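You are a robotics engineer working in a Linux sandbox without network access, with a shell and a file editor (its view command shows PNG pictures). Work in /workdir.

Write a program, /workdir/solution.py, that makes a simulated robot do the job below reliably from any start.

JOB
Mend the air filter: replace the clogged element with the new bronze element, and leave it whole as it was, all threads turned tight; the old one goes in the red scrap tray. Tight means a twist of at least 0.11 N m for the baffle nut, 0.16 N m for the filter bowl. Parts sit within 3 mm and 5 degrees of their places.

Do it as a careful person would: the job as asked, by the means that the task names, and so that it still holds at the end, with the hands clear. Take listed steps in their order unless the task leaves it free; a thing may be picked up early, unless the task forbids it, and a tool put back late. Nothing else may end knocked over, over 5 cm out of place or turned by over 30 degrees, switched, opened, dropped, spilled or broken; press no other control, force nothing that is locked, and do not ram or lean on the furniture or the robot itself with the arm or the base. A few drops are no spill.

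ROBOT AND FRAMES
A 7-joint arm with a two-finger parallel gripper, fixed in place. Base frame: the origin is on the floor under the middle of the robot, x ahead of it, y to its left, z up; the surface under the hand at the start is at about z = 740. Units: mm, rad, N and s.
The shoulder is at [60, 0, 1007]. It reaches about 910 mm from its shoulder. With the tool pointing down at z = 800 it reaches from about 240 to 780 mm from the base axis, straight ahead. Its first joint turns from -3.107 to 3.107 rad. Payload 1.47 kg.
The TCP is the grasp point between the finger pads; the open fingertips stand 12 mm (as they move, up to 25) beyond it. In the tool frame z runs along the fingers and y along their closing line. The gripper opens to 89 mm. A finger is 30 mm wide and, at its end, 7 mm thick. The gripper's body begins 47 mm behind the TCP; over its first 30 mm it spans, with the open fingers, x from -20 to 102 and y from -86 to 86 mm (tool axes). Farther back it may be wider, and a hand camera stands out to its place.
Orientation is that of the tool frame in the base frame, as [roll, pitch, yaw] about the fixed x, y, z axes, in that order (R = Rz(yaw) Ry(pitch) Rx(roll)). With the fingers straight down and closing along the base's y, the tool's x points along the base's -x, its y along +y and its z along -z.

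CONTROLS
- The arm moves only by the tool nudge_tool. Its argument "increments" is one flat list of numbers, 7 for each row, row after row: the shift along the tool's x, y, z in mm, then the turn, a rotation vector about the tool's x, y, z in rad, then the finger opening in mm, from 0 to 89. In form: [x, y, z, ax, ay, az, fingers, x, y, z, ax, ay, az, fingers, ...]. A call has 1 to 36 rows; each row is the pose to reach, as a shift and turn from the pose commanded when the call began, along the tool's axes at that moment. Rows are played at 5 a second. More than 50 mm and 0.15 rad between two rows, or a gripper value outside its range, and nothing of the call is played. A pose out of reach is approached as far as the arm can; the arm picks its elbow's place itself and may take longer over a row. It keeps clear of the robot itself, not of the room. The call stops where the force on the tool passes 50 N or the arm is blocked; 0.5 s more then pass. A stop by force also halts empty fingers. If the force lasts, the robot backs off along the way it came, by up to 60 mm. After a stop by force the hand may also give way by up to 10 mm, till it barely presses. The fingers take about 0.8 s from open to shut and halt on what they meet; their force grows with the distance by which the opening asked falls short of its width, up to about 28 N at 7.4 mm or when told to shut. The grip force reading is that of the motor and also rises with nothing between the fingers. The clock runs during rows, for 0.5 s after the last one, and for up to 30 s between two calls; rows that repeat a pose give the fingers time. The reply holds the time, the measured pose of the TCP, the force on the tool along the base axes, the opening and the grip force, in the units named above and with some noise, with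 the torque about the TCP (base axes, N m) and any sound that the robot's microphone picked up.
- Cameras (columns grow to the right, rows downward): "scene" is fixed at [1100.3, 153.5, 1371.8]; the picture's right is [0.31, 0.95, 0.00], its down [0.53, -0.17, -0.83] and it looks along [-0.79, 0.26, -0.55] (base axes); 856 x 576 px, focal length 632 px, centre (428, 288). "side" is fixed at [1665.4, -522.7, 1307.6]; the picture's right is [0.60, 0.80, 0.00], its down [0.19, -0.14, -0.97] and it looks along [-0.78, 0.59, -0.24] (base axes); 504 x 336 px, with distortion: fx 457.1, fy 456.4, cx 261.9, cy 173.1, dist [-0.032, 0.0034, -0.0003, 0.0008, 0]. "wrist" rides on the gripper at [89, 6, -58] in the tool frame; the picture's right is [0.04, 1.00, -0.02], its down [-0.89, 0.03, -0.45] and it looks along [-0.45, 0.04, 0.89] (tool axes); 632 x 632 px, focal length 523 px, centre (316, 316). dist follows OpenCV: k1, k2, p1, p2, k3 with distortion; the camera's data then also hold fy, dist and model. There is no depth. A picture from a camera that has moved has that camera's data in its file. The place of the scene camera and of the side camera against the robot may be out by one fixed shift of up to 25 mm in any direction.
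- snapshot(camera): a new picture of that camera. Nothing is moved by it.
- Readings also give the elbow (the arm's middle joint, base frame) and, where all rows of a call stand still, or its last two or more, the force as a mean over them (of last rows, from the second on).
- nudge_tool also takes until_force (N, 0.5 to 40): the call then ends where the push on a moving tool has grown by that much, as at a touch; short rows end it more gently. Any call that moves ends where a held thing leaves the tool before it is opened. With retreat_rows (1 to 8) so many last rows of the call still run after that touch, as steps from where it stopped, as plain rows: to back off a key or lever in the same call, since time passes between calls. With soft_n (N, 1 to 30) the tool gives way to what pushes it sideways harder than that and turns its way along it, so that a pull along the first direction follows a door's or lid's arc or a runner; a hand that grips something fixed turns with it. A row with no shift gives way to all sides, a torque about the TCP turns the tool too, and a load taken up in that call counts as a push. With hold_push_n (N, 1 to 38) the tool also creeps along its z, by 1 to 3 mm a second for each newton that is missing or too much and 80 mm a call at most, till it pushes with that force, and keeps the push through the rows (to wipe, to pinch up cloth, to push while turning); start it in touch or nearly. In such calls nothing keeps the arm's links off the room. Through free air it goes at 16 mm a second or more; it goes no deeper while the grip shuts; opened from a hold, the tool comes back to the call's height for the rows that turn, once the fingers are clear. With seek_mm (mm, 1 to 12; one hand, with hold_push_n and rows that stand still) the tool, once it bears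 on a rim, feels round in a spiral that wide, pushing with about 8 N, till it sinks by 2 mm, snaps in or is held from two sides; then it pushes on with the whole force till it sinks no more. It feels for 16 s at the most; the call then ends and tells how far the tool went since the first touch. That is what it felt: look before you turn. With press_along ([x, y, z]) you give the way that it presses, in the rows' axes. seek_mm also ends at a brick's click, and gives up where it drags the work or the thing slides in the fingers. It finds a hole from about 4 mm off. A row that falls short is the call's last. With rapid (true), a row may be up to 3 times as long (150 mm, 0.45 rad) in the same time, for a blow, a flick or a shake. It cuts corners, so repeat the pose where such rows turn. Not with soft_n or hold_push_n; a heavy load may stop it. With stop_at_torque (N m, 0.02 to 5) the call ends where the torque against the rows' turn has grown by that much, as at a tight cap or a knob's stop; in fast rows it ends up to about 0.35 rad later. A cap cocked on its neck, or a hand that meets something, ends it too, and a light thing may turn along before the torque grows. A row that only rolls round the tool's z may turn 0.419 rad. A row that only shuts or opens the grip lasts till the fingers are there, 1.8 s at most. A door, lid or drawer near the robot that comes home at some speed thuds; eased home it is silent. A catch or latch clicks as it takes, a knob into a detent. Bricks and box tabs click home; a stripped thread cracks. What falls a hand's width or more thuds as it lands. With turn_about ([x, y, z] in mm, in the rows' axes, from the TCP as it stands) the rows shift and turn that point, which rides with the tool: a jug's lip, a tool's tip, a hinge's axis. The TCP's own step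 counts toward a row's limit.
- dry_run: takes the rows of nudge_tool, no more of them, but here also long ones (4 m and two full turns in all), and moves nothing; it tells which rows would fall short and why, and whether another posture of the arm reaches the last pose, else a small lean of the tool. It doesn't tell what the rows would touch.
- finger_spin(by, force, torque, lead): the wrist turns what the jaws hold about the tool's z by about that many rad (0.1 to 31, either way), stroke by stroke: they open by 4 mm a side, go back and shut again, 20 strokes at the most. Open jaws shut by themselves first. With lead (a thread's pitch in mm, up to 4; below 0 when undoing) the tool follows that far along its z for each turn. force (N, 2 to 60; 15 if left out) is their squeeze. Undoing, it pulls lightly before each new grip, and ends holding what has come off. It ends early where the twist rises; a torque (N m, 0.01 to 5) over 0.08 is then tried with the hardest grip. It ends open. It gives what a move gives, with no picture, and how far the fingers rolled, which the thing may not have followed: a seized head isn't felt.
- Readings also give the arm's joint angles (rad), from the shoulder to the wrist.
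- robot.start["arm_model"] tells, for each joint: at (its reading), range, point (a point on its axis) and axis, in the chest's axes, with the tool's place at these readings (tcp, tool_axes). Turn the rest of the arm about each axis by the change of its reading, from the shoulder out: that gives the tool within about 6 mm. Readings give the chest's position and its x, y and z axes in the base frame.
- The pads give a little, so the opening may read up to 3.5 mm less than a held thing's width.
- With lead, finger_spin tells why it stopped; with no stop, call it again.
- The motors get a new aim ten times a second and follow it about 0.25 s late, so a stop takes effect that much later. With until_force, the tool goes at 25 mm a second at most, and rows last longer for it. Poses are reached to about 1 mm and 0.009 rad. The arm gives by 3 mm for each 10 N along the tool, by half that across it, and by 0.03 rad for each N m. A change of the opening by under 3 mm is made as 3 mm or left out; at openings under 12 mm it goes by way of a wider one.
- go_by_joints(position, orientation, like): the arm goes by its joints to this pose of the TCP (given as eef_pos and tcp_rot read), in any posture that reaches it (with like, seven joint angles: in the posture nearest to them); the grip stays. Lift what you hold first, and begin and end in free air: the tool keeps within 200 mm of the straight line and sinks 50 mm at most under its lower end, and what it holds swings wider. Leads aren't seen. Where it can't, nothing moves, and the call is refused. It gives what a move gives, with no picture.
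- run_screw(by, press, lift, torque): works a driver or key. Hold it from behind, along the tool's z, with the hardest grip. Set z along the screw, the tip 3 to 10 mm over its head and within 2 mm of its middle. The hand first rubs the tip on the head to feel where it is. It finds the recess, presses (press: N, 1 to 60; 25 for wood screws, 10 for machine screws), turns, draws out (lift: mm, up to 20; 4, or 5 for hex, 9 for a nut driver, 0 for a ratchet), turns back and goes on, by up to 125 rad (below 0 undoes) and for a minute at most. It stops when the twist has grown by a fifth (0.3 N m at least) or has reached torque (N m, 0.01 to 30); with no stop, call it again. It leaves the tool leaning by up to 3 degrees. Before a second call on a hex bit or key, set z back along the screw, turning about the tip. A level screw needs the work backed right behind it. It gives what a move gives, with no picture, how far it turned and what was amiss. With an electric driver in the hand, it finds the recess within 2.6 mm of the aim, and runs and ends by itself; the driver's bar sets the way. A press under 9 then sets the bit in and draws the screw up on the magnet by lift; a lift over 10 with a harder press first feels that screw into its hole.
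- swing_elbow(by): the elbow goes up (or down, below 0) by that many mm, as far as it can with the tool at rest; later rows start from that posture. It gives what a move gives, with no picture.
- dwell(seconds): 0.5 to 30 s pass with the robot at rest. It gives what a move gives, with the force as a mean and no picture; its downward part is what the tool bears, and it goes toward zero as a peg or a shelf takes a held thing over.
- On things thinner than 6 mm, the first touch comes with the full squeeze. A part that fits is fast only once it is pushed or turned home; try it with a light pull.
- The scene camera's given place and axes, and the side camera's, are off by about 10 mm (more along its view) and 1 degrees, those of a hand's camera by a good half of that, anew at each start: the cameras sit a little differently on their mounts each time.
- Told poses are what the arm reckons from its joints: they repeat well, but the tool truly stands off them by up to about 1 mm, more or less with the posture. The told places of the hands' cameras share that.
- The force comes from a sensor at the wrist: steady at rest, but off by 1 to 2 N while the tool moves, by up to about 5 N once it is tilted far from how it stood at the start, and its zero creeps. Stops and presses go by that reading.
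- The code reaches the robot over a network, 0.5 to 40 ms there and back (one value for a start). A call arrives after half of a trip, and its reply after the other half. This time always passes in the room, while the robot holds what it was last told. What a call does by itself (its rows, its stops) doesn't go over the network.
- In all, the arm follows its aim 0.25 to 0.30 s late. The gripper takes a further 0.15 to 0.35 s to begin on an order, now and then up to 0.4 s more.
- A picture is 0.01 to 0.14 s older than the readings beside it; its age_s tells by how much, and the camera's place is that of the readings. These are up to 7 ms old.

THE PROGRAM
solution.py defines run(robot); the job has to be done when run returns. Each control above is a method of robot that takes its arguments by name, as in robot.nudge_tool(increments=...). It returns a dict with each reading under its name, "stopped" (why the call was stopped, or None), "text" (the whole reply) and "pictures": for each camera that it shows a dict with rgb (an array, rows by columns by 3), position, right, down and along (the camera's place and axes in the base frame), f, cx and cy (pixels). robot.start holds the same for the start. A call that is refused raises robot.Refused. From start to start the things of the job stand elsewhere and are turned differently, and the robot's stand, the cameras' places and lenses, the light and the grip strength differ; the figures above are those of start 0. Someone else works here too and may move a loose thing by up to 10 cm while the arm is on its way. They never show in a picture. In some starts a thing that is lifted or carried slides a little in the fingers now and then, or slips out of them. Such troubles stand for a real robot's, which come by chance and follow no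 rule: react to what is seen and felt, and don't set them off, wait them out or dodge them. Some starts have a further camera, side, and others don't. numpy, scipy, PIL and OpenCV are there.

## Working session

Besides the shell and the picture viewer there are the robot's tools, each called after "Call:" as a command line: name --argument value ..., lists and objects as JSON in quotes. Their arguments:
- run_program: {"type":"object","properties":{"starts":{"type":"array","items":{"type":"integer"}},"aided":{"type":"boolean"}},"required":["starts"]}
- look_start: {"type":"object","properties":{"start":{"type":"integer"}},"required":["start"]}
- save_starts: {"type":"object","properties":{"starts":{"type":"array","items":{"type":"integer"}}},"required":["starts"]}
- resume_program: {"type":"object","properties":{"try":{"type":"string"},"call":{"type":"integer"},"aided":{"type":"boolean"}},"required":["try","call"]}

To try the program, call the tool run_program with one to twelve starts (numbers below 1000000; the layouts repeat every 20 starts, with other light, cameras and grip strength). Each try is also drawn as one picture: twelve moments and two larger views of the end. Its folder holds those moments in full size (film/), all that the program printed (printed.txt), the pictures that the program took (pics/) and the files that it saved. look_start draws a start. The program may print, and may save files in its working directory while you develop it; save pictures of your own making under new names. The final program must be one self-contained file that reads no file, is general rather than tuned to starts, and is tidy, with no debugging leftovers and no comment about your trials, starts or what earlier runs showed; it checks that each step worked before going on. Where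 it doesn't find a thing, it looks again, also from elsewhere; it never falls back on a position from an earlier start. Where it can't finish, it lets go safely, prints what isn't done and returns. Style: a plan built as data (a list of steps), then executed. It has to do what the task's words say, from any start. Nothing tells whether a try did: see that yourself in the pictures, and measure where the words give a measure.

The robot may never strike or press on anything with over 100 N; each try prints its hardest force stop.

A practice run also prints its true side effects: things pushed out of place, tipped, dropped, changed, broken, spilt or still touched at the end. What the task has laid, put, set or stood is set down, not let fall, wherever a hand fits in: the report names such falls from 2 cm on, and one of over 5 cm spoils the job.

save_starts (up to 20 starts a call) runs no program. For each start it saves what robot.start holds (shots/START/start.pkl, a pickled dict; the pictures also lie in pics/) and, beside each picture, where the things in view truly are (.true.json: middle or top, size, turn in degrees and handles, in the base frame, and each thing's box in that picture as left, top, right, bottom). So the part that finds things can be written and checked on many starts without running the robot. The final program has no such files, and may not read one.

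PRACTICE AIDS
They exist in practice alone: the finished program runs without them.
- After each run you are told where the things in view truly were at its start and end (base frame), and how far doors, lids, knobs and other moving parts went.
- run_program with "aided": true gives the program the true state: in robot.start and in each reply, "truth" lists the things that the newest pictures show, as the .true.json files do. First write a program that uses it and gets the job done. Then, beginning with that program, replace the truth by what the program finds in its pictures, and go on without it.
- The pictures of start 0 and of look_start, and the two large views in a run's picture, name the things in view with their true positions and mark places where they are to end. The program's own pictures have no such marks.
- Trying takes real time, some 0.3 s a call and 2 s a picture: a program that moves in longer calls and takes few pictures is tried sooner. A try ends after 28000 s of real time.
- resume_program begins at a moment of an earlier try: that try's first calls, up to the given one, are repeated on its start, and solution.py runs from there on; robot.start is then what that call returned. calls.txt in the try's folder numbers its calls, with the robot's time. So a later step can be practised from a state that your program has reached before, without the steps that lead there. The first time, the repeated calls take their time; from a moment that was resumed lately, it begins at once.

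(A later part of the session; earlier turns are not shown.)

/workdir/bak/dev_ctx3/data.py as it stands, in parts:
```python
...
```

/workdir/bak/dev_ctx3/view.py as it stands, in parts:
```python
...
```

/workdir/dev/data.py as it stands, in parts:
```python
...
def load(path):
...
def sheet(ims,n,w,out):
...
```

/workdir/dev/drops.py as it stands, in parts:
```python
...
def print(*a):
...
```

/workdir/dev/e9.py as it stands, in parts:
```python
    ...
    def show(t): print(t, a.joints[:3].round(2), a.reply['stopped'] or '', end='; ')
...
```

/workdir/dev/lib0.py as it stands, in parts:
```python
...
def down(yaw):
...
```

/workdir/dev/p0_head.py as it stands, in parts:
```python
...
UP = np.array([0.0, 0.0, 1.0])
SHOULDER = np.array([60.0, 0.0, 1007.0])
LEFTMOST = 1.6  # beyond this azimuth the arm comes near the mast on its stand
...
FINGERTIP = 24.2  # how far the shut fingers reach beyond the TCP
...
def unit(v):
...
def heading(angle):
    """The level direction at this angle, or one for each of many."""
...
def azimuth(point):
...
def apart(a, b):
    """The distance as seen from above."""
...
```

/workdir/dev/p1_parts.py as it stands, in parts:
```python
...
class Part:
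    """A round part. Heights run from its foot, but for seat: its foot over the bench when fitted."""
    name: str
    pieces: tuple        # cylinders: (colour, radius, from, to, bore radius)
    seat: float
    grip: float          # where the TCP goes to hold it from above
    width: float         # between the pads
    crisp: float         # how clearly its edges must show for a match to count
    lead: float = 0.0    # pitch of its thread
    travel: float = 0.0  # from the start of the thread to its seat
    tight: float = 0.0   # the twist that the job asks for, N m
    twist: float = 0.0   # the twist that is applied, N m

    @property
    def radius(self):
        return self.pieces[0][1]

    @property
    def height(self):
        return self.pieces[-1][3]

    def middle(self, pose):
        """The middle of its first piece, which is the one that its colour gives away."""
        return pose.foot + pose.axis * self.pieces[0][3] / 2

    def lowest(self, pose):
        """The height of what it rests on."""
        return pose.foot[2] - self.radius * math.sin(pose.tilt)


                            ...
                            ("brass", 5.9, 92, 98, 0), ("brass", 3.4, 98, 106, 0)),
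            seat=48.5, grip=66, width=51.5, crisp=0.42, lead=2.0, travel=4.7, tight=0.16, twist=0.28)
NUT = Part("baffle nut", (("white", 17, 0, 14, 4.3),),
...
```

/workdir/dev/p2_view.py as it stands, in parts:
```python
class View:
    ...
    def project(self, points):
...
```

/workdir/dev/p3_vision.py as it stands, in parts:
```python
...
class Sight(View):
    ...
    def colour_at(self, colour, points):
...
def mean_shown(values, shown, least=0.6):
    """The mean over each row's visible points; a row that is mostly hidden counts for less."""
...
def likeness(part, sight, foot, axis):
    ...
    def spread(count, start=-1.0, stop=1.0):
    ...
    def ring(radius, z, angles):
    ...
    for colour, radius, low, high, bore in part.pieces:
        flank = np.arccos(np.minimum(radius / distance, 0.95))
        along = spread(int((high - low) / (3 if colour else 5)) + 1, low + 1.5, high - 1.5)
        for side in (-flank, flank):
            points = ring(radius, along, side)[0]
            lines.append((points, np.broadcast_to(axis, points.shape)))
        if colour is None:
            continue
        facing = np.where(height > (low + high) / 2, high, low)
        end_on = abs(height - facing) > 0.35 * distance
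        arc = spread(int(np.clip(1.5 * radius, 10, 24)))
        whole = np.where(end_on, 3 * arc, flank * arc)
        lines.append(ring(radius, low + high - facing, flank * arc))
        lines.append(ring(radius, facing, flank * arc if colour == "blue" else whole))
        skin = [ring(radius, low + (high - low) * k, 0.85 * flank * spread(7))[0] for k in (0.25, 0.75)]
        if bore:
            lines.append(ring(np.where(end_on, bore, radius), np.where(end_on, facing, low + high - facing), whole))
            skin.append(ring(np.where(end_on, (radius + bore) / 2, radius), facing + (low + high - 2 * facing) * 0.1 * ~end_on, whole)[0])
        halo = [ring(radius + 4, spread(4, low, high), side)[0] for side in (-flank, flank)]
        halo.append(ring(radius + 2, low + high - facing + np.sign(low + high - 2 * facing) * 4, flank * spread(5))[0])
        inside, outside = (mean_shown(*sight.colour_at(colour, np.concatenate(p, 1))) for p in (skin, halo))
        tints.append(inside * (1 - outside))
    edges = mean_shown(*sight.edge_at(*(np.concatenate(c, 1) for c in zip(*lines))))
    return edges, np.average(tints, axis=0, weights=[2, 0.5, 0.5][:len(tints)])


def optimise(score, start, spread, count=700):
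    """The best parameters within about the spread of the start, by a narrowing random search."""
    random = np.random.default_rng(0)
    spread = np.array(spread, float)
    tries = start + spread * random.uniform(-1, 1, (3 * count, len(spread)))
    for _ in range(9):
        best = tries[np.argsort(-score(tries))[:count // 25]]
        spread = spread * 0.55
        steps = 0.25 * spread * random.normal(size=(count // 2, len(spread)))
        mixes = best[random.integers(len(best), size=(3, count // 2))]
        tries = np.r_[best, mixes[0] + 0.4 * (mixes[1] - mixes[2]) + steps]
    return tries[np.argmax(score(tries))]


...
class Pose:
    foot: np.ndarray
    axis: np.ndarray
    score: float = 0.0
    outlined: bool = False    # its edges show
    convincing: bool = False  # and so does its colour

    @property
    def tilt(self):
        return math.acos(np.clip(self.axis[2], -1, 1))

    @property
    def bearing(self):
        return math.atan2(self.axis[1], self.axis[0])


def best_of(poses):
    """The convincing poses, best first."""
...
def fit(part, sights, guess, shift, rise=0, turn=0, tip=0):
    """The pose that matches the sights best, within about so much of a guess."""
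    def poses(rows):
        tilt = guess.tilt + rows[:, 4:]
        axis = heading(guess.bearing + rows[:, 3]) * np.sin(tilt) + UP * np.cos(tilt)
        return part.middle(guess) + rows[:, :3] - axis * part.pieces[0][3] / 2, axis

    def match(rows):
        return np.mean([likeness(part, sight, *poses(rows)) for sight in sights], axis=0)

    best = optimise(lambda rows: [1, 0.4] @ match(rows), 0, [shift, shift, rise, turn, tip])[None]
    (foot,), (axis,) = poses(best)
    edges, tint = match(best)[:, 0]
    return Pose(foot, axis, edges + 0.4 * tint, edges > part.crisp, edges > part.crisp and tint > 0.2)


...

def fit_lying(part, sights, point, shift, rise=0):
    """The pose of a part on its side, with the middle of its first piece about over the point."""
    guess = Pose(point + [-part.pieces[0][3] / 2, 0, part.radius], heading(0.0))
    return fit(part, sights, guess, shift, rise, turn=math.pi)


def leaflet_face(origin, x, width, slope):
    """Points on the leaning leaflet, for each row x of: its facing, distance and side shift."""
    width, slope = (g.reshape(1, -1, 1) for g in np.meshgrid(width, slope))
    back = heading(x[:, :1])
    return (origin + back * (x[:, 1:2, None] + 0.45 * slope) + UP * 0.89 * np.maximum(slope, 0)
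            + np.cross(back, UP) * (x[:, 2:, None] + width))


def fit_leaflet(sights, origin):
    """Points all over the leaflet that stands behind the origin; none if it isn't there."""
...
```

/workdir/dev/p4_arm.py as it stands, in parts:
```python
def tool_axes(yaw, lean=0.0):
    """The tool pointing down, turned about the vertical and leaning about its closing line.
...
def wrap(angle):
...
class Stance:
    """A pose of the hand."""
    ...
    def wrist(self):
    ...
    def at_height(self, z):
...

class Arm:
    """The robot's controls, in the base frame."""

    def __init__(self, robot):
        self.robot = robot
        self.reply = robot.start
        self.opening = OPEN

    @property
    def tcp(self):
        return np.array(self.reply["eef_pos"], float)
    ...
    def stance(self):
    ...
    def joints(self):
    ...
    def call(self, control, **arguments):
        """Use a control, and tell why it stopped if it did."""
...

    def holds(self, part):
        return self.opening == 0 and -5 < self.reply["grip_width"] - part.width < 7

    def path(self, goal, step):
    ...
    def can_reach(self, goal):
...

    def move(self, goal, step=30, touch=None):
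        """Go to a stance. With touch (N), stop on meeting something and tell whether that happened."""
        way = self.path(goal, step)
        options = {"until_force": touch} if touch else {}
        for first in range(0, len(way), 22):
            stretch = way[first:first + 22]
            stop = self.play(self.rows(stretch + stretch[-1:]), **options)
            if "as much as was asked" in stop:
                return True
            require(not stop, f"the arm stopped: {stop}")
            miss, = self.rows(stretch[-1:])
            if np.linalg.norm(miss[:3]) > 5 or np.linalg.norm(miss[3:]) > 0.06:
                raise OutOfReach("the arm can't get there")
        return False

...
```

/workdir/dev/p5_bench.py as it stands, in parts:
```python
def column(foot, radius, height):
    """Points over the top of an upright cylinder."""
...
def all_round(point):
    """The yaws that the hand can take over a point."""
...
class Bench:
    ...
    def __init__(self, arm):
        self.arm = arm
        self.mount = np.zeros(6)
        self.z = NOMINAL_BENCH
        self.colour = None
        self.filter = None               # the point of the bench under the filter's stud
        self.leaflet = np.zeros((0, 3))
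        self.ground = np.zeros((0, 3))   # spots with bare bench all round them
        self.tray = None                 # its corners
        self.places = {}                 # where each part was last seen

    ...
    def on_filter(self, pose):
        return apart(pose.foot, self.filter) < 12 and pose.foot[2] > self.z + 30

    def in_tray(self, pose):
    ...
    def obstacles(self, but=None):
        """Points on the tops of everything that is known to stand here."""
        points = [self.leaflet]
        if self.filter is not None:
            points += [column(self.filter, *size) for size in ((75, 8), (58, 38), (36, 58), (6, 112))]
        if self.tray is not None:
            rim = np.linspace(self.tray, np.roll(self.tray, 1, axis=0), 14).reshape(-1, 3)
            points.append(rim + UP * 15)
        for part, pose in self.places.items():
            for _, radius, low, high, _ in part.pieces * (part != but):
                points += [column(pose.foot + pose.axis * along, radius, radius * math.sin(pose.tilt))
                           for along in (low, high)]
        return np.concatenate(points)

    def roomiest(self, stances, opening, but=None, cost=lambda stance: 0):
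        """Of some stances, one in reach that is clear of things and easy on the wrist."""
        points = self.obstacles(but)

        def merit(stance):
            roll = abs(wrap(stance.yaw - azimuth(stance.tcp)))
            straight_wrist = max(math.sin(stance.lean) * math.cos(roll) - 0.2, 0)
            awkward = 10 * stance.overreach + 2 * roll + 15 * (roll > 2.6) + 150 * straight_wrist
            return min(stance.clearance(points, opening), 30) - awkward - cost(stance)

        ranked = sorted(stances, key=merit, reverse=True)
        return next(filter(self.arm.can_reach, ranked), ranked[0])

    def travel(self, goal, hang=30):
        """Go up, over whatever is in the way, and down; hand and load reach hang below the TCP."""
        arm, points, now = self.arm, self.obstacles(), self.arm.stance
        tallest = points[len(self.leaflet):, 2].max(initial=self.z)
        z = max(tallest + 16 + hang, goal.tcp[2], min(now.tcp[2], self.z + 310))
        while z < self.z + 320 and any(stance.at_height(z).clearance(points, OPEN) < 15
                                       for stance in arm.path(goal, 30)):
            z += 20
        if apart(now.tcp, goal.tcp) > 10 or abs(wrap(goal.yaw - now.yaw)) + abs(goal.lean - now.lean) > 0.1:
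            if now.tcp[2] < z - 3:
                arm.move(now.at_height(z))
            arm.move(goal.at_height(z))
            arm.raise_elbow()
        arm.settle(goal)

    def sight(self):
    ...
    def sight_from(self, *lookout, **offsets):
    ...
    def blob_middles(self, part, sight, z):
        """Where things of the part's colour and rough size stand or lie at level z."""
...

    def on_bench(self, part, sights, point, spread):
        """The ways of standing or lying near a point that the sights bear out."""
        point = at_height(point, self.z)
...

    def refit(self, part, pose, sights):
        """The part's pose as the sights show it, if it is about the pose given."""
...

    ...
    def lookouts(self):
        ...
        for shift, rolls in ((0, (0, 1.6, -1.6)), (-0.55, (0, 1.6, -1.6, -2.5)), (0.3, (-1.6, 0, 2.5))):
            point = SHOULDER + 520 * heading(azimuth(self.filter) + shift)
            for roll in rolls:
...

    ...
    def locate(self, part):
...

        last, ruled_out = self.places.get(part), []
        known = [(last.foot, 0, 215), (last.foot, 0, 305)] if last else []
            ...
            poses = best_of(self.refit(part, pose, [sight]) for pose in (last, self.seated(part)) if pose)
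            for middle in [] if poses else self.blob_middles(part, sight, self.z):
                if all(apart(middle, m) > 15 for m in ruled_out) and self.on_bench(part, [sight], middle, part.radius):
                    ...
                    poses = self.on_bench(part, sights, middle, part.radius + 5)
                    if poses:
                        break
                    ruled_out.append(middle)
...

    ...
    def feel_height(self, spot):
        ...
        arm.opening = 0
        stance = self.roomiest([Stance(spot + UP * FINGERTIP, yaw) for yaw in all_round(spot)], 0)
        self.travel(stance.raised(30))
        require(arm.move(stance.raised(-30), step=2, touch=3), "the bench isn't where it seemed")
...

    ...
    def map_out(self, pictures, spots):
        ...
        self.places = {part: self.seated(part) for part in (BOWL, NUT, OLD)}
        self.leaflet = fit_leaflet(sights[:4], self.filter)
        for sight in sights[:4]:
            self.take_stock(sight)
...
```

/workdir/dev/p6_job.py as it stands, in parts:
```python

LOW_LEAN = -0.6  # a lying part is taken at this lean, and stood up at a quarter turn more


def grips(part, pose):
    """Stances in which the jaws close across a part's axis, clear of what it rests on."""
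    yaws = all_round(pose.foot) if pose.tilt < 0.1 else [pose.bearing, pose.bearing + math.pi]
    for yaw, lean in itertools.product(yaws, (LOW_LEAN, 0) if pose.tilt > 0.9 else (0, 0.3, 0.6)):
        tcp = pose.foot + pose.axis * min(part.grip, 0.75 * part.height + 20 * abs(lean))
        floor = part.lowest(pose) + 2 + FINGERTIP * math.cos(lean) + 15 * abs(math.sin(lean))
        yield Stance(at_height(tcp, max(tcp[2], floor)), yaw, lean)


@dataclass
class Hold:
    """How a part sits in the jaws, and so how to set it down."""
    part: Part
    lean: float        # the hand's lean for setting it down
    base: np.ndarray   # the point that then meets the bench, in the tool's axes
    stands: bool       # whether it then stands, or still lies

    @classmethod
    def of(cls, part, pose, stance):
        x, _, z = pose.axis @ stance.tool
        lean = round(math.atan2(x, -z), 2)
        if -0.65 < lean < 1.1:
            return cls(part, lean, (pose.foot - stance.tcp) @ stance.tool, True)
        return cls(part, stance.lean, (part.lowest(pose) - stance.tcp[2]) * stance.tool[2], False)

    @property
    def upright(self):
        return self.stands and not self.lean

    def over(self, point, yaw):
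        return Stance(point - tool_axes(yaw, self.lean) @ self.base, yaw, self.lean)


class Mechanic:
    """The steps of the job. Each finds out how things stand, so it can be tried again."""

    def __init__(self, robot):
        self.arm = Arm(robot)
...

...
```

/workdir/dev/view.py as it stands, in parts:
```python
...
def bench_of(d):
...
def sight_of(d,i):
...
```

```bash
cd /workdir && mkdir -p bak && cp -r dev bak/dev_ctx4 && python3 - <<'E'
import re
def sub(f, a, b, n=1):
    s=open(f).read(); assert s.count(a)>=1, (f,a); open(f,'w').write(s.replace(a,b) if n==0 else s.replace(a,b,n))

# vision
f='dev/p3_vision.py'
s=open(f).read()
i=s.index("        facing = np.where(height > (low + high) / 2, high, low)"); j=s.index("        tints.append(inside")
s=s[:i]+'''        front = np.where(height > (low + high) / 2, high, low)
        back = low + high - front
        covered = (colour == "blue") & (front == high)
        end_on = (abs(height - front) > 0.35 * distance) & ~covered
        arc = spread(int(np.clip(1.5 * radius, 10, 24)))
        rim = np.where(end_on, 3 * arc, flank * arc)
        lines += [ring(radius, back, flank * arc), ring(radius, front, rim)]
        skin = [ring(radius, low + (high - low) * k, 0.85 * flank * spread(7))[0] for k in (0.25, 0.75)]
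        if bore:
            lines.append(ring(np.where(end_on, bore, radius), np.where(end_on, front, back), rim))
            face = np.where(end_on, front, 0.9 * front + 0.1 * back)
            skin.append(ring(np.where(end_on, (radius + bore) / 2, radius), face, rim)[0])
        halo = [ring(radius + 4, spread(4, low, high), side)[0] for side in (-flank, flank)]
        halo.append(ring(radius + 2, back + 4 * np.sign(back - front), flank * spread(5))[0])
        inside, outside = (mean_shown(*sight.colour_at(colour, np.hstack(p))) for p in (skin, halo))
'''+s[j:]
s=s.replace('''    outlined: bool = False    # its edges show
    convincing: bool = False  # and so does its colour
''','''    plausible: bool = False   # enough of it shows where it is expected
    convincing: bool = False  # both its edges and its colour show
''')
s=s.replace('''    return Pose(foot, axis, edges + 0.4 * tint, edges > part.crisp, edges > part.crisp and tint > 0.2)''',
'''    score = edges + 0.4 * tint
    return Pose(foot, axis, score, score > part.crisp, edges > part.crisp and tint > 0.2)''')
s=s.replace('''def fit_lying(part, sights, point, shift, rise=0):
    """The pose of a part on its side, with the middle of its first piece about over the point."""
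    guess = Pose(point + [-part.pieces[0][3] / 2, 0, part.radius], heading(0.0))
    return fit(part, sights, guess, shift, rise, turn=math.pi)
''','''def fit_lying(part, sights, point, shift, rise=0, tip=0):
    """The pose of a part on its side, with the middle of its first piece about over the point."""
    guess = Pose(point + [-part.pieces[0][3] / 2, 0, part.radius], unit(np.array([1, 0, -part.taper])))
    return fit(part, sights, guess, shift, rise, math.pi, tip)
''')
open(f,'w').write(s)

f='dev/p1_parts.py'
sub(f,'''    lead: float = 0.0    # pitch of its thread''','''    taper: float = 0.0   # how its axis slopes when it lies
    lead: float = 0.0    # pitch of its thread''')
sub(f,'''seat=48.5, grip=66, width=51.5, crisp=0.42, lead=2.0, travel=4.7, tight=0.16, twist=0.28)''','''seat=48.5, grip=66, width=51.5, crisp=0.42, taper=0.053,
            lead=2.0, travel=4.7, tight=0.16, twist=0.28)''')

f='dev/p4_arm.py'
sub(f,'''    def holds(self, part):
        return self.opening == 0 and -5 < self.reply["grip_width"] - part.width < 7
''','''    def holds(self, width):
        return self.opening == 0 and -5 < self.reply["grip_width"] - width < 7
''')
s=open(f).read()
s+='''
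    def untwist(self, z):
        """If the upper arm has rolled over, swing it back, with the empty hand at a free height z."""
        if abs(self.joints[2]) > 1.7:
            self.move(self.stance.at_height(z))
            for reach, swing in ((460, -40), (600, 200)):
                self.move(Stance(at_height(SHOULDER + reach * heading(0.9), z), 0.9))
                self.call("swing_elbow", by=swing)
'''
open(f,'w').write(s)
E
grep -n "tight" dev/p*.py | grep -v "tighten\|Step" ; python3 dev/view.py 024_start0 - 12 13 14 15 2>&1 | tail -3; grep -n "picture" runs/024_start0/trace.txt | sed -n 10,30p
```

```text
dev/p1_parts.py:15:    tight: float = 0.0   # the twist that the job asks for, N m
dev/p1_parts.py:38:            lead=2.0, travel=4.7, tight=0.16, twist=0.28)
dev/p1_parts.py:40:           seat=100, grip=26, width=34, crisp=0.5, lead=1.25, travel=7.5, tight=0.11, twist=0.2)
dev/p6_job.py:70:        """Bring a part from the bench to its place on the filter, and screw it tight if it has a thread."""
dev/p6_job.py:184:        require("rose to the torque" in stop, f"the {part.name} doesn't get tight")
68:   picture 9 wrist set_aside>locate
94:   picture 10 scene park>set_down>_dcarry
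96:   picture 11 wrist park>set_down>_dcarry
105:   picture 12 wrist set_aside>locate
115:   picture 13 wrist set_aside>locate
119:   picture 14 wrist set_aside>locate
127:   picture 15 wrist set_aside>locate
158:   picture 16 scene park>set_down>_dcarry
160:   picture 17 wrist park>set_down>_dcarry
169:   picture 18 wrist set_aside>locate
183:   picture 19 wrist set_aside>locate
187:   picture 20 wrist set_aside>locate
195:   picture 21 wrist scrap>locate_tray
199:   picture 22 wrist scrap>locate
209:   picture 23 wrist scrap>take>pick
216:   picture 24 wrist scrap>take>pick
225:   picture 25 wrist scrap>locate_tray
230:   picture 26 wrist scrap>locate
240:   picture 27 wrist scrap>take>pick
247:   picture 28 wrist scrap>take>pick
255:   picture 29 wrist set_down>_dcarry>carry_to
```

View /workdir/tmp/a.png

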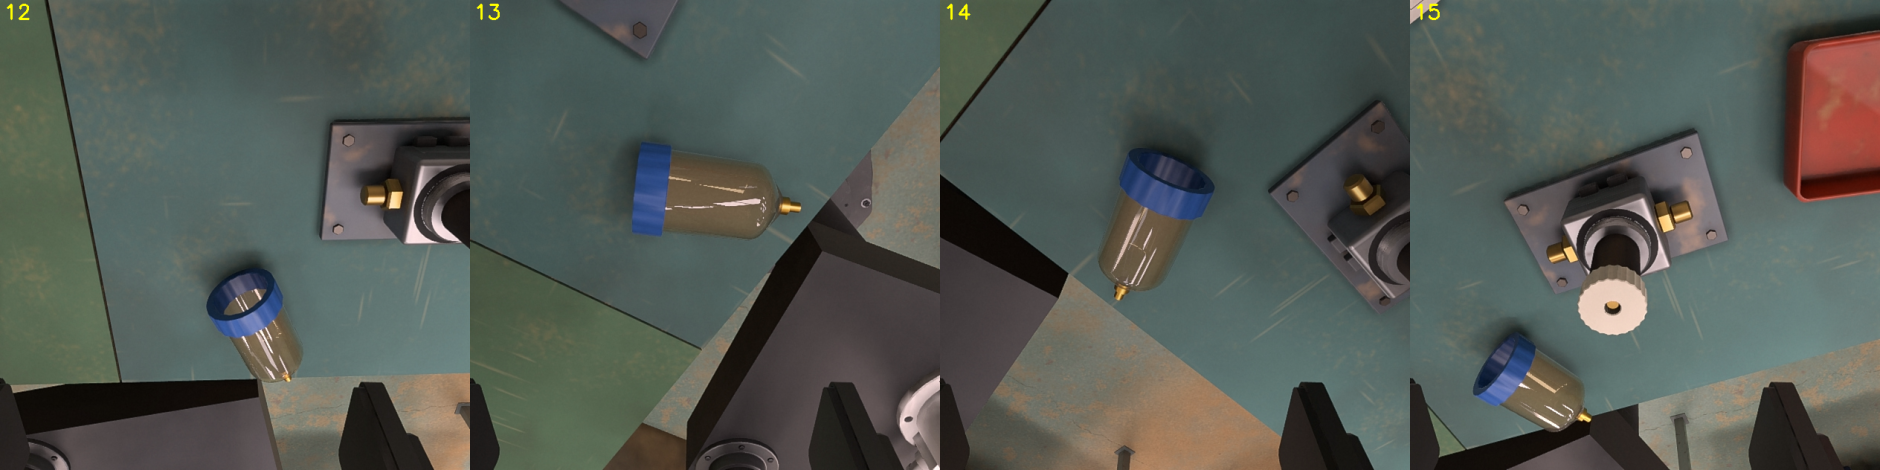

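```bash
cd /workdir/dev && cat > t_plate.py <<'E'
from view import *
ims=[]
for run in ['024_start0','024_start3','024_start8','024_start18']:
    d=load(f'/workdir/runs/{run}/log.pkl'); b=bench_of(d)
    idx=[i for i,e in enumerate(d['log']) if e['tag'].endswith('survey')]
    S=[sight_of(d,i) for i in idx]
    ang=np.linspace(0,np.pi,90)
    res=[]
    for z in range(16,50,3):
        pts=b.filter+UP*z+heading(ang)[:,None]*np.reshape([-52,-46,-40,40,46,52],(1,-1,1))
        sc=sum(np.prod(s.colour_at('brass',pts),axis=0).mean(1) for s in S)
        res.append((round(sc.max(),2),z,round(ang[sc.argmax()],2)))
    print(run,res)
    a=max(res)[2]; ex,ey=heading(a),heading(a+np.pi/2)
    for s in S[4::2]:
        im=cv2.resize(s.rgb,None,fx=2,fy=2)
        for (hx,hy,z) in ((60,42,8),(52,8,36),(29,29,46)):
            P=np.array([b.filter+UP*z+ex*hx*i+ey*hy*j for i,j in((1,1),(1,-1),(-1,-1),(-1,1))])
            cv2.polylines(im,[np.int32(s.project(P)*2)],True,(0,255,0),1)
        c=s.project(b.filter+UP*30)*2
        ims.append(cv2.getRectSubPix(im,(640,640),tuple(map(float,c))))
sheet(ims,4,470,'/workdir/tmp/a.png')
E
python3 t_plate.py
```

```text
024_start0 [(np.float32(3.77), 16, np.float64(2.93)), (np.float32(4.48), 19, np.float64(2.89)), (np.float32(4.59), 22, np.float64(2.89)), (np.float32(4.73), 25, np.float64(2.86)), (np.float32(4.94), 28, np.float64(2.86)), (np.float32(4.99), 31, np.float64(2.89)), (np.float32(4.74), 34, np.float64(2.89)), (np.float32(4.63), 37, np.float64(2.89)), (np.float32(4.31), 40, np.float64(2.93)), (np.float32(4.44), 43, np.float64(2.93)), (np.float32(3.88), 46, np.float64(2.86)), (np.float32(3.64), 49, np.float64(2.89))]
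024_start3 [(np.float32(3.55), 16, np.float64(0.32)), (np.float32(4.04), 19, np.float64(0.32)), (np.float32(4.28), 22, np.float64(0.35)), (np.float32(4.45), 25, np.float64(0.35)), (np.float32(4.64), 28, np.float64(0.35)), (np.float32(4.65), 31, np.float64(0.35)), (np.float32(4.75), 34, np.float64(0.25)), (np.float32(4.36), 37, np.float64(0.32)), (np.float32(4.26), 40, np.float64(0.28)), (np.float32(4.53), 43, np.float64(0.28)), (np.float32(4.39), 46, np.float64(0.28)), (np.float32(3.73), 49, np.float64(0.28))]
024_start8 [(np.float32(3.27), 16, np.float64(1.73)), (np.float32(3.61), 19, np.float64(1.73)), (np.float32(3.86), 22, np.float64(1.73)), (np.float32(4.25), 25, np.float64(1.91)), (np.float32(4.37), 28, np.float64(1.69)), (np.float32(4.36), 31, np.float64(1.87)), (np.float32(4.12), 34, np.float64(1.87)), (np.float32(3.81), 37, np.float64(1.87)), (np.float32(3.58), 40, np.float64(1.8)), (np.float32(3.48), 43, np.float64(1.8)), (np.float32(2.96), 46, np.float64(1.76)), (np.float32(2.86), 49, np.float64(1.87))]
024_start18 [(np.float32(2.22), 16, np.float64(0.07)), (np.float32(2.61), 19, np.float64(0.04)), (np.float32(2.86), 22, np.float64(0.04)), (np.float32(3.3), 25, np.float64(0.18)), (np.float32(3.59), 28, np.float64(0.18)), (np.float32(3.46), 31, np.float64(0.18)), (np.float32(3.25), 34, np.float64(0.18)), (np.float32(3.04), 37, np.float64(0.14)), (np.float32(3.03), 40, np.float64(0.11)), (np.float32(2.7), 43, np.float64(0.11)), (np.float32(2.36), 46, np.float64(0.21)), (np.float32(2.31), 49, np.float64(0.04))]
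```

View /workdir/tmp/a.png

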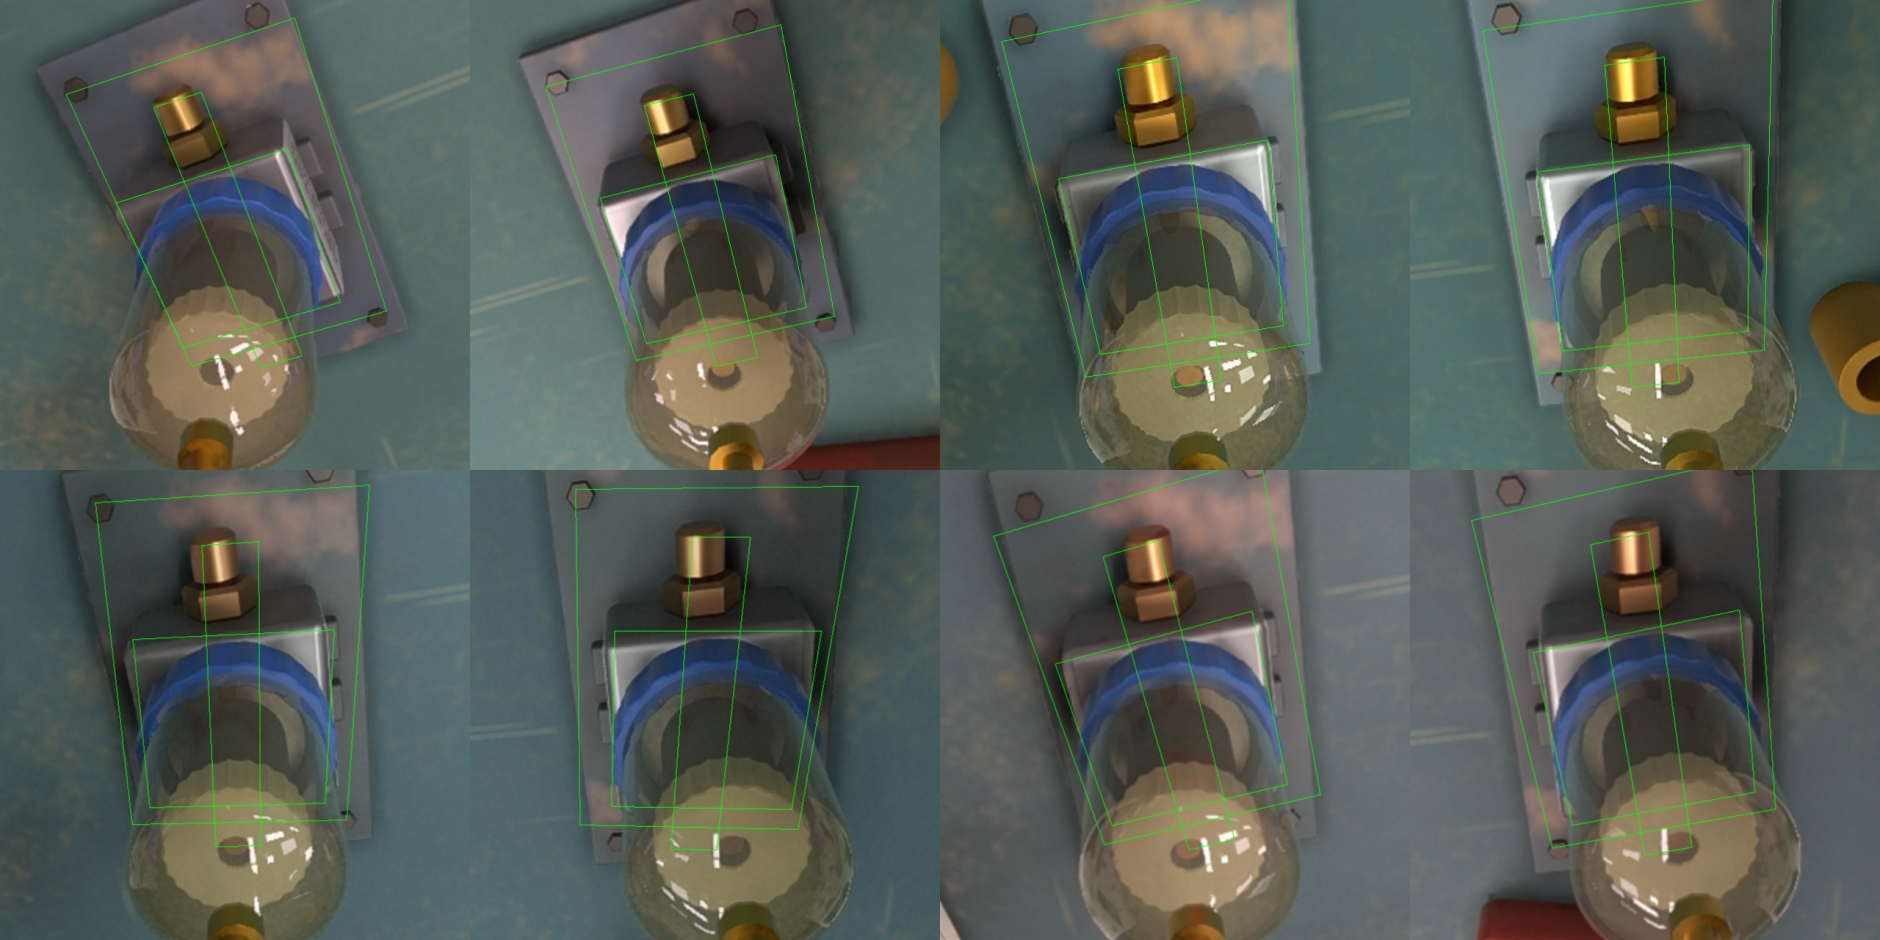

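```bash
cd /workdir && python3 - <<'E'
def sub(f, a, b):
    s=open(f).read(); assert s.count(a)==1, (f,a,s.count(a)); open(f,'w').write(s.replace(a,b))
def between(f, a, b, new):
    s=open(f).read(); i=s.index(a); j=s.index(b,i) if b else len(s); open(f,'w').write(s[:i]+new+s[j:])

f='dev/p1_parts.py'
sub(f,'''    tight: float = 0.0   # the twist that the job asks for, N m
    twist: float = 0.0   # the twist that is applied, N m
''','''    twist: float = 0.0   # what it is tightened to: the job's figure with a good margin
''')
sub(f,"travel=4.7, tight=0.16, twist=0.28","travel=4.7, twist=0.28")
sub(f,"travel=7.5, tight=0.11, twist=0.2","travel=7.5, twist=0.2")

f='dev/p3_vision.py'
s=open(f).read()
s+='''

def fit_housing(sights, origin):
    """Points on the tops of the filter's plate, ports, body and stud, turned as its brass ports show."""
    def slab(angle, half_length, half_width, z):
        x, y = np.meshgrid(*(np.linspace(-half, half, half // 4 + 2) for half in (half_length, half_width)))
        return origin + Rotation.from_euler("z", angle).apply(np.c_[x.ravel(), y.ravel(), np.full(x.size, z)])

    angles = np.linspace(0, math.pi, 90)
    ports = np.array([slab(angle, 54, 8, 30) for angle in angles])
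    brass = sum(np.prod(sight.colour_at("brass", ports), axis=0).sum(1) for sight in sights)
    sizes = (75, 45, 8), (56, 9, 38), (31, 31, 48), (20, 20, 58), (4, 4, 112)
    return np.concatenate([slab(angles[np.argmax(brass)], *size) for size in sizes])
'''
open(f,'w').write(s)

f='dev/p5_bench.py'
sub(f,'''        self.leaflet = np.zeros((0, 3))
''','''        self.housing = np.zeros((0, 3))
        self.leaflet = np.zeros((0, 3))
''')
sub(f,'''        points = [self.leaflet]
        if self.filter is not None:
            points += [column(self.filter, *size) for size in ((75, 8), (58, 38), (36, 58), (6, 112))]
''','''        points = [self.leaflet, self.housing]
''')
sub(f,'''        return apart(pose.foot, self.filter) < 12 and pose.foot[2] > self.z + 30
''','''        return apart(pose.foot, self.filter) < 12 and pose.foot[2] > self.z + 30 and not pose.tilt
''')
between(f,"    def roomiest(","    def travel(",'''    def roomiest(self, options, merit, stance_of):
        """The option of most merit whose stance the arm can reach."""
        ranked = sorted(options, key=merit, reverse=True)
        return next((option for option in ranked[:40] if self.arm.can_reach(stance_of(option))), ranked[0])

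''')
sub(f,'''        self.leaflet = fit_leaflet(sights[:4], self.filter)
''','''        self.housing = fit_housing(sights, self.filter)
        self.leaflet = fit_leaflet(sights[:4], self.filter)
''')
E
sed -n '/def locate(/,/def locate_tray/p' dev/p5_bench.py | head -5
```

```text
    def locate(self, part):
        """Find a part: where it was, else where the scene camera suggests, else anywhere."""
        def likely(sight):
            poses = [fit_as(part, [sight], middle, part.radius) for middle in self.blob_middles(part, sight, self.z)
                     for fit_as in (fit_standing, fit_lying)]
```

```bash
cd /workdir && cat > dev/ed.py <<'E'
def sub(f, a, b):
    f='/workdir/dev/'+f; s=open(f).read(); assert s.count(a)==1, (f,a,s.count(a)); open(f,'w').write(s.replace(a,b))
def between(f, a, b, new):
    f='/workdir/dev/'+f; s=open(f).read(); i=s.index(a); j=s.index(b,i) if b else len(s); open(f,'w').write(s[:i]+new+s[j:])
E
cd dev && python3 - <<'E'
from ed import *
f='p4_arm.py'
sub(f,'''

class Arm:''','''
    def merit(self, obstacles, opening):
        """Its clearance, less what it costs in reach and in awkward angles of the wrist."""
        clearance = self.clearance(obstacles, opening)
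        roll = abs(wrap(self.yaw - azimuth(self.tcp)))
        straight_wrist = max(math.sin(self.lean) * math.cos(roll) - 0.2, 0)
        strain = 10 * self.overreach + 2 * roll + 15 * (roll > 2.6) + 150 * straight_wrist
        return min(clearance, 30) + 15 * min(clearance - 2, 0) - strain


class Arm:''')
sub(f,'''    def move(self, goal''','''    def choose(self, stances, merit):
        """The stance of most merit that is in reach."""
        ranked = sorted(stances, key=merit, reverse=True)
        return next(filter(self.can_reach, ranked[:40]), ranked[0])

    def move(self, goal''')

f='p5_bench.py'
between(f,"    def roomiest(","    def travel(",'''    def obstacles_for(self, part, point):
        """What to mind in holding a part at a point: over the filter, not what the part goes round."""
        points = self.obstacles(but=part)
        return points[np.maximum(apart(points, self.filter), apart(point, self.filter)) > 30]

''')
between(f,"    def on_bench(","    def refit(",'''    def suspects(self, part, sight):
        """Points on the bench, or up on the filter, where the sight may show the part resting."""
        for middle in self.blob_middles(part, sight, self.z):
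            if any(fit_as(part, [sight], middle, part.radius).plausible for fit_as in RESTING):
                yield middle
        for middle in self.blob_middles(part, sight, self.z + 80):
            if apart(middle, self.filter) < 40:
                yield middle

    def examine(self, part, point):
        """Look at such a point from two sides. Returns how the part stands, lies or else leans there."""
        height = 200 + (point[2] - self.z) / 2
        sights = [self.sight_from(point, roll, height) for roll in (-0.9, 0.9)]
        shift = part.radius + 5
        return (best_of(fit_as(part, sights, point + UP * 4, shift, 5) for fit_as in RESTING)
                or best_of([fit_lying(part, sights, point, shift, 30, tip=math.pi / 2)]))

''')
between(f,"            for middle in [] if poses else","            if poses:\n                self.places",'''            for point in [] if poses else self.suspects(part, sight):
                if all(np.linalg.norm(point - other) > 15 for other in examined):
                    examined.append(point)
                    poses = self.examine(part, point)
                    if poses:
                        break
''')
sub(f,"last, ruled_out = self.places.get(part), []","self.arm.untwist(self.z + 305)\n        last, examined = self.places.get(part), []")
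sub(f,"for fit_as in (fit_standing, fit_lying)]","for fit_as in RESTING]")
sub(f,"point = SHOULDER + 520 * heading(azimuth(self.filter) + shift)","point = SHOULDER + 520 * heading(min(azimuth(self.filter) + shift, LEFTMOST + 0.15))")
sub(f,'''        stance = self.roomiest([Stance(spot + UP * FINGERTIP, yaw) for yaw in all_round(spot)], 0)
''','''        obstacles = self.obstacles()
        stance = arm.choose([Stance(spot + UP * FINGERTIP, yaw) for yaw in all_round(spot)],
                            lambda stance: stance.merit(obstacles, 0))
''')
f='p3_vision.py'
sub(f,'''

def leaflet_face''','''

RESTING = (fit_standing, fit_lying)


def leaflet_face''')
sub(f,"[shift, shift, rise, turn, tip])[None]","[shift, shift, rise, turn, tip], 2500 if tip else 700)[None]")
sub(f,"def optimise(score, start, spread, count=700):","def optimise(score, start, spread, count):")

f='p6_job.py'
between(f,"LOW_LEAN = ","class Mechanic",'''LOW_LEAN = -0.6  # a lying part is taken at this lean, and stood up at a quarter turn more


class Grip:
    """A way of closing the jaws on a part, and what follows from it for setting the part down."""

    def __init__(self, part, pose, stance):
        self.part, self.pose, self.stance = part, pose, stance
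        x, y, z = pose.axis @ stance.tool
        endwise, righting = abs(y) > 0.7, round(math.atan2(x, -z), 2)
        self.stands = not endwise and -0.65 < righting < 1.1
        self.lean = righting if self.stands else stance.lean
        base = pose.foot if self.stands else at_height(stance.tcp, part.lowest(pose))
        self.base = (base - stance.tcp) @ stance.tool  # what meets the bench, in the tool's axes
        self.coaxial = self.stands and not righting and math.hypot(*self.base[:2]) < 1
        self.width = part.height if endwise else part.width
        self.opening = self.width + (24 if self.coaxial else 13)

    def merit(self, obstacles):
        """That of its stance, less the handling that the part needs before it can be mounted."""
        handling = 30 * (not self.coaxial) + 25 * (not self.stands)
        return self.stance.merit(obstacles, self.opening) - handling

    def over(self, point, yaw):
        """The stance that sets the part down at a point."""
        return Stance(point - tool_axes(yaw, self.lean) @ self.base, yaw, self.lean)


def grips(part, pose):
    """The ways of gripping a part clear of what it rests on, the plainest first."""
    def across(pose):
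        yaws = pose.bearing + np.array([0, math.pi]) if pose.tilt else all_round(pose.foot)
        return [(pose, part.grip, yaw) for yaw in yaws]

    holds = across(pose)
    if pose.tilt > 0.9 and len(part.pieces) == 1:
        holds += across(Pose(pose.foot + pose.axis * part.height, -pose.axis))
        holds += [(pose, part.height / 2, pose.bearing + side * math.pi / 2) for side in (-1, 1)]
    for aside, lean, (way_up, along, yaw) in itertools.product((0, -7, 7), (0, 0.3, -0.3, 0.6, LOW_LEAN), holds):
        tcp = way_up.foot + way_up.axis * along + heading(yaw) * aside
        floor = part.lowest(pose) + 2 + FINGERTIP * math.cos(lean) + 15 * abs(math.sin(lean))
        yield Grip(part, way_up, Stance(at_height(tcp, max(tcp[2], floor)), yaw, lean)), abs(aside) + 10 * abs(lean)


''')
E
sed -n '/^class Mechanic/,$p' p6_job.py | grep -n "hold" | wc -l
```

```text
36
```

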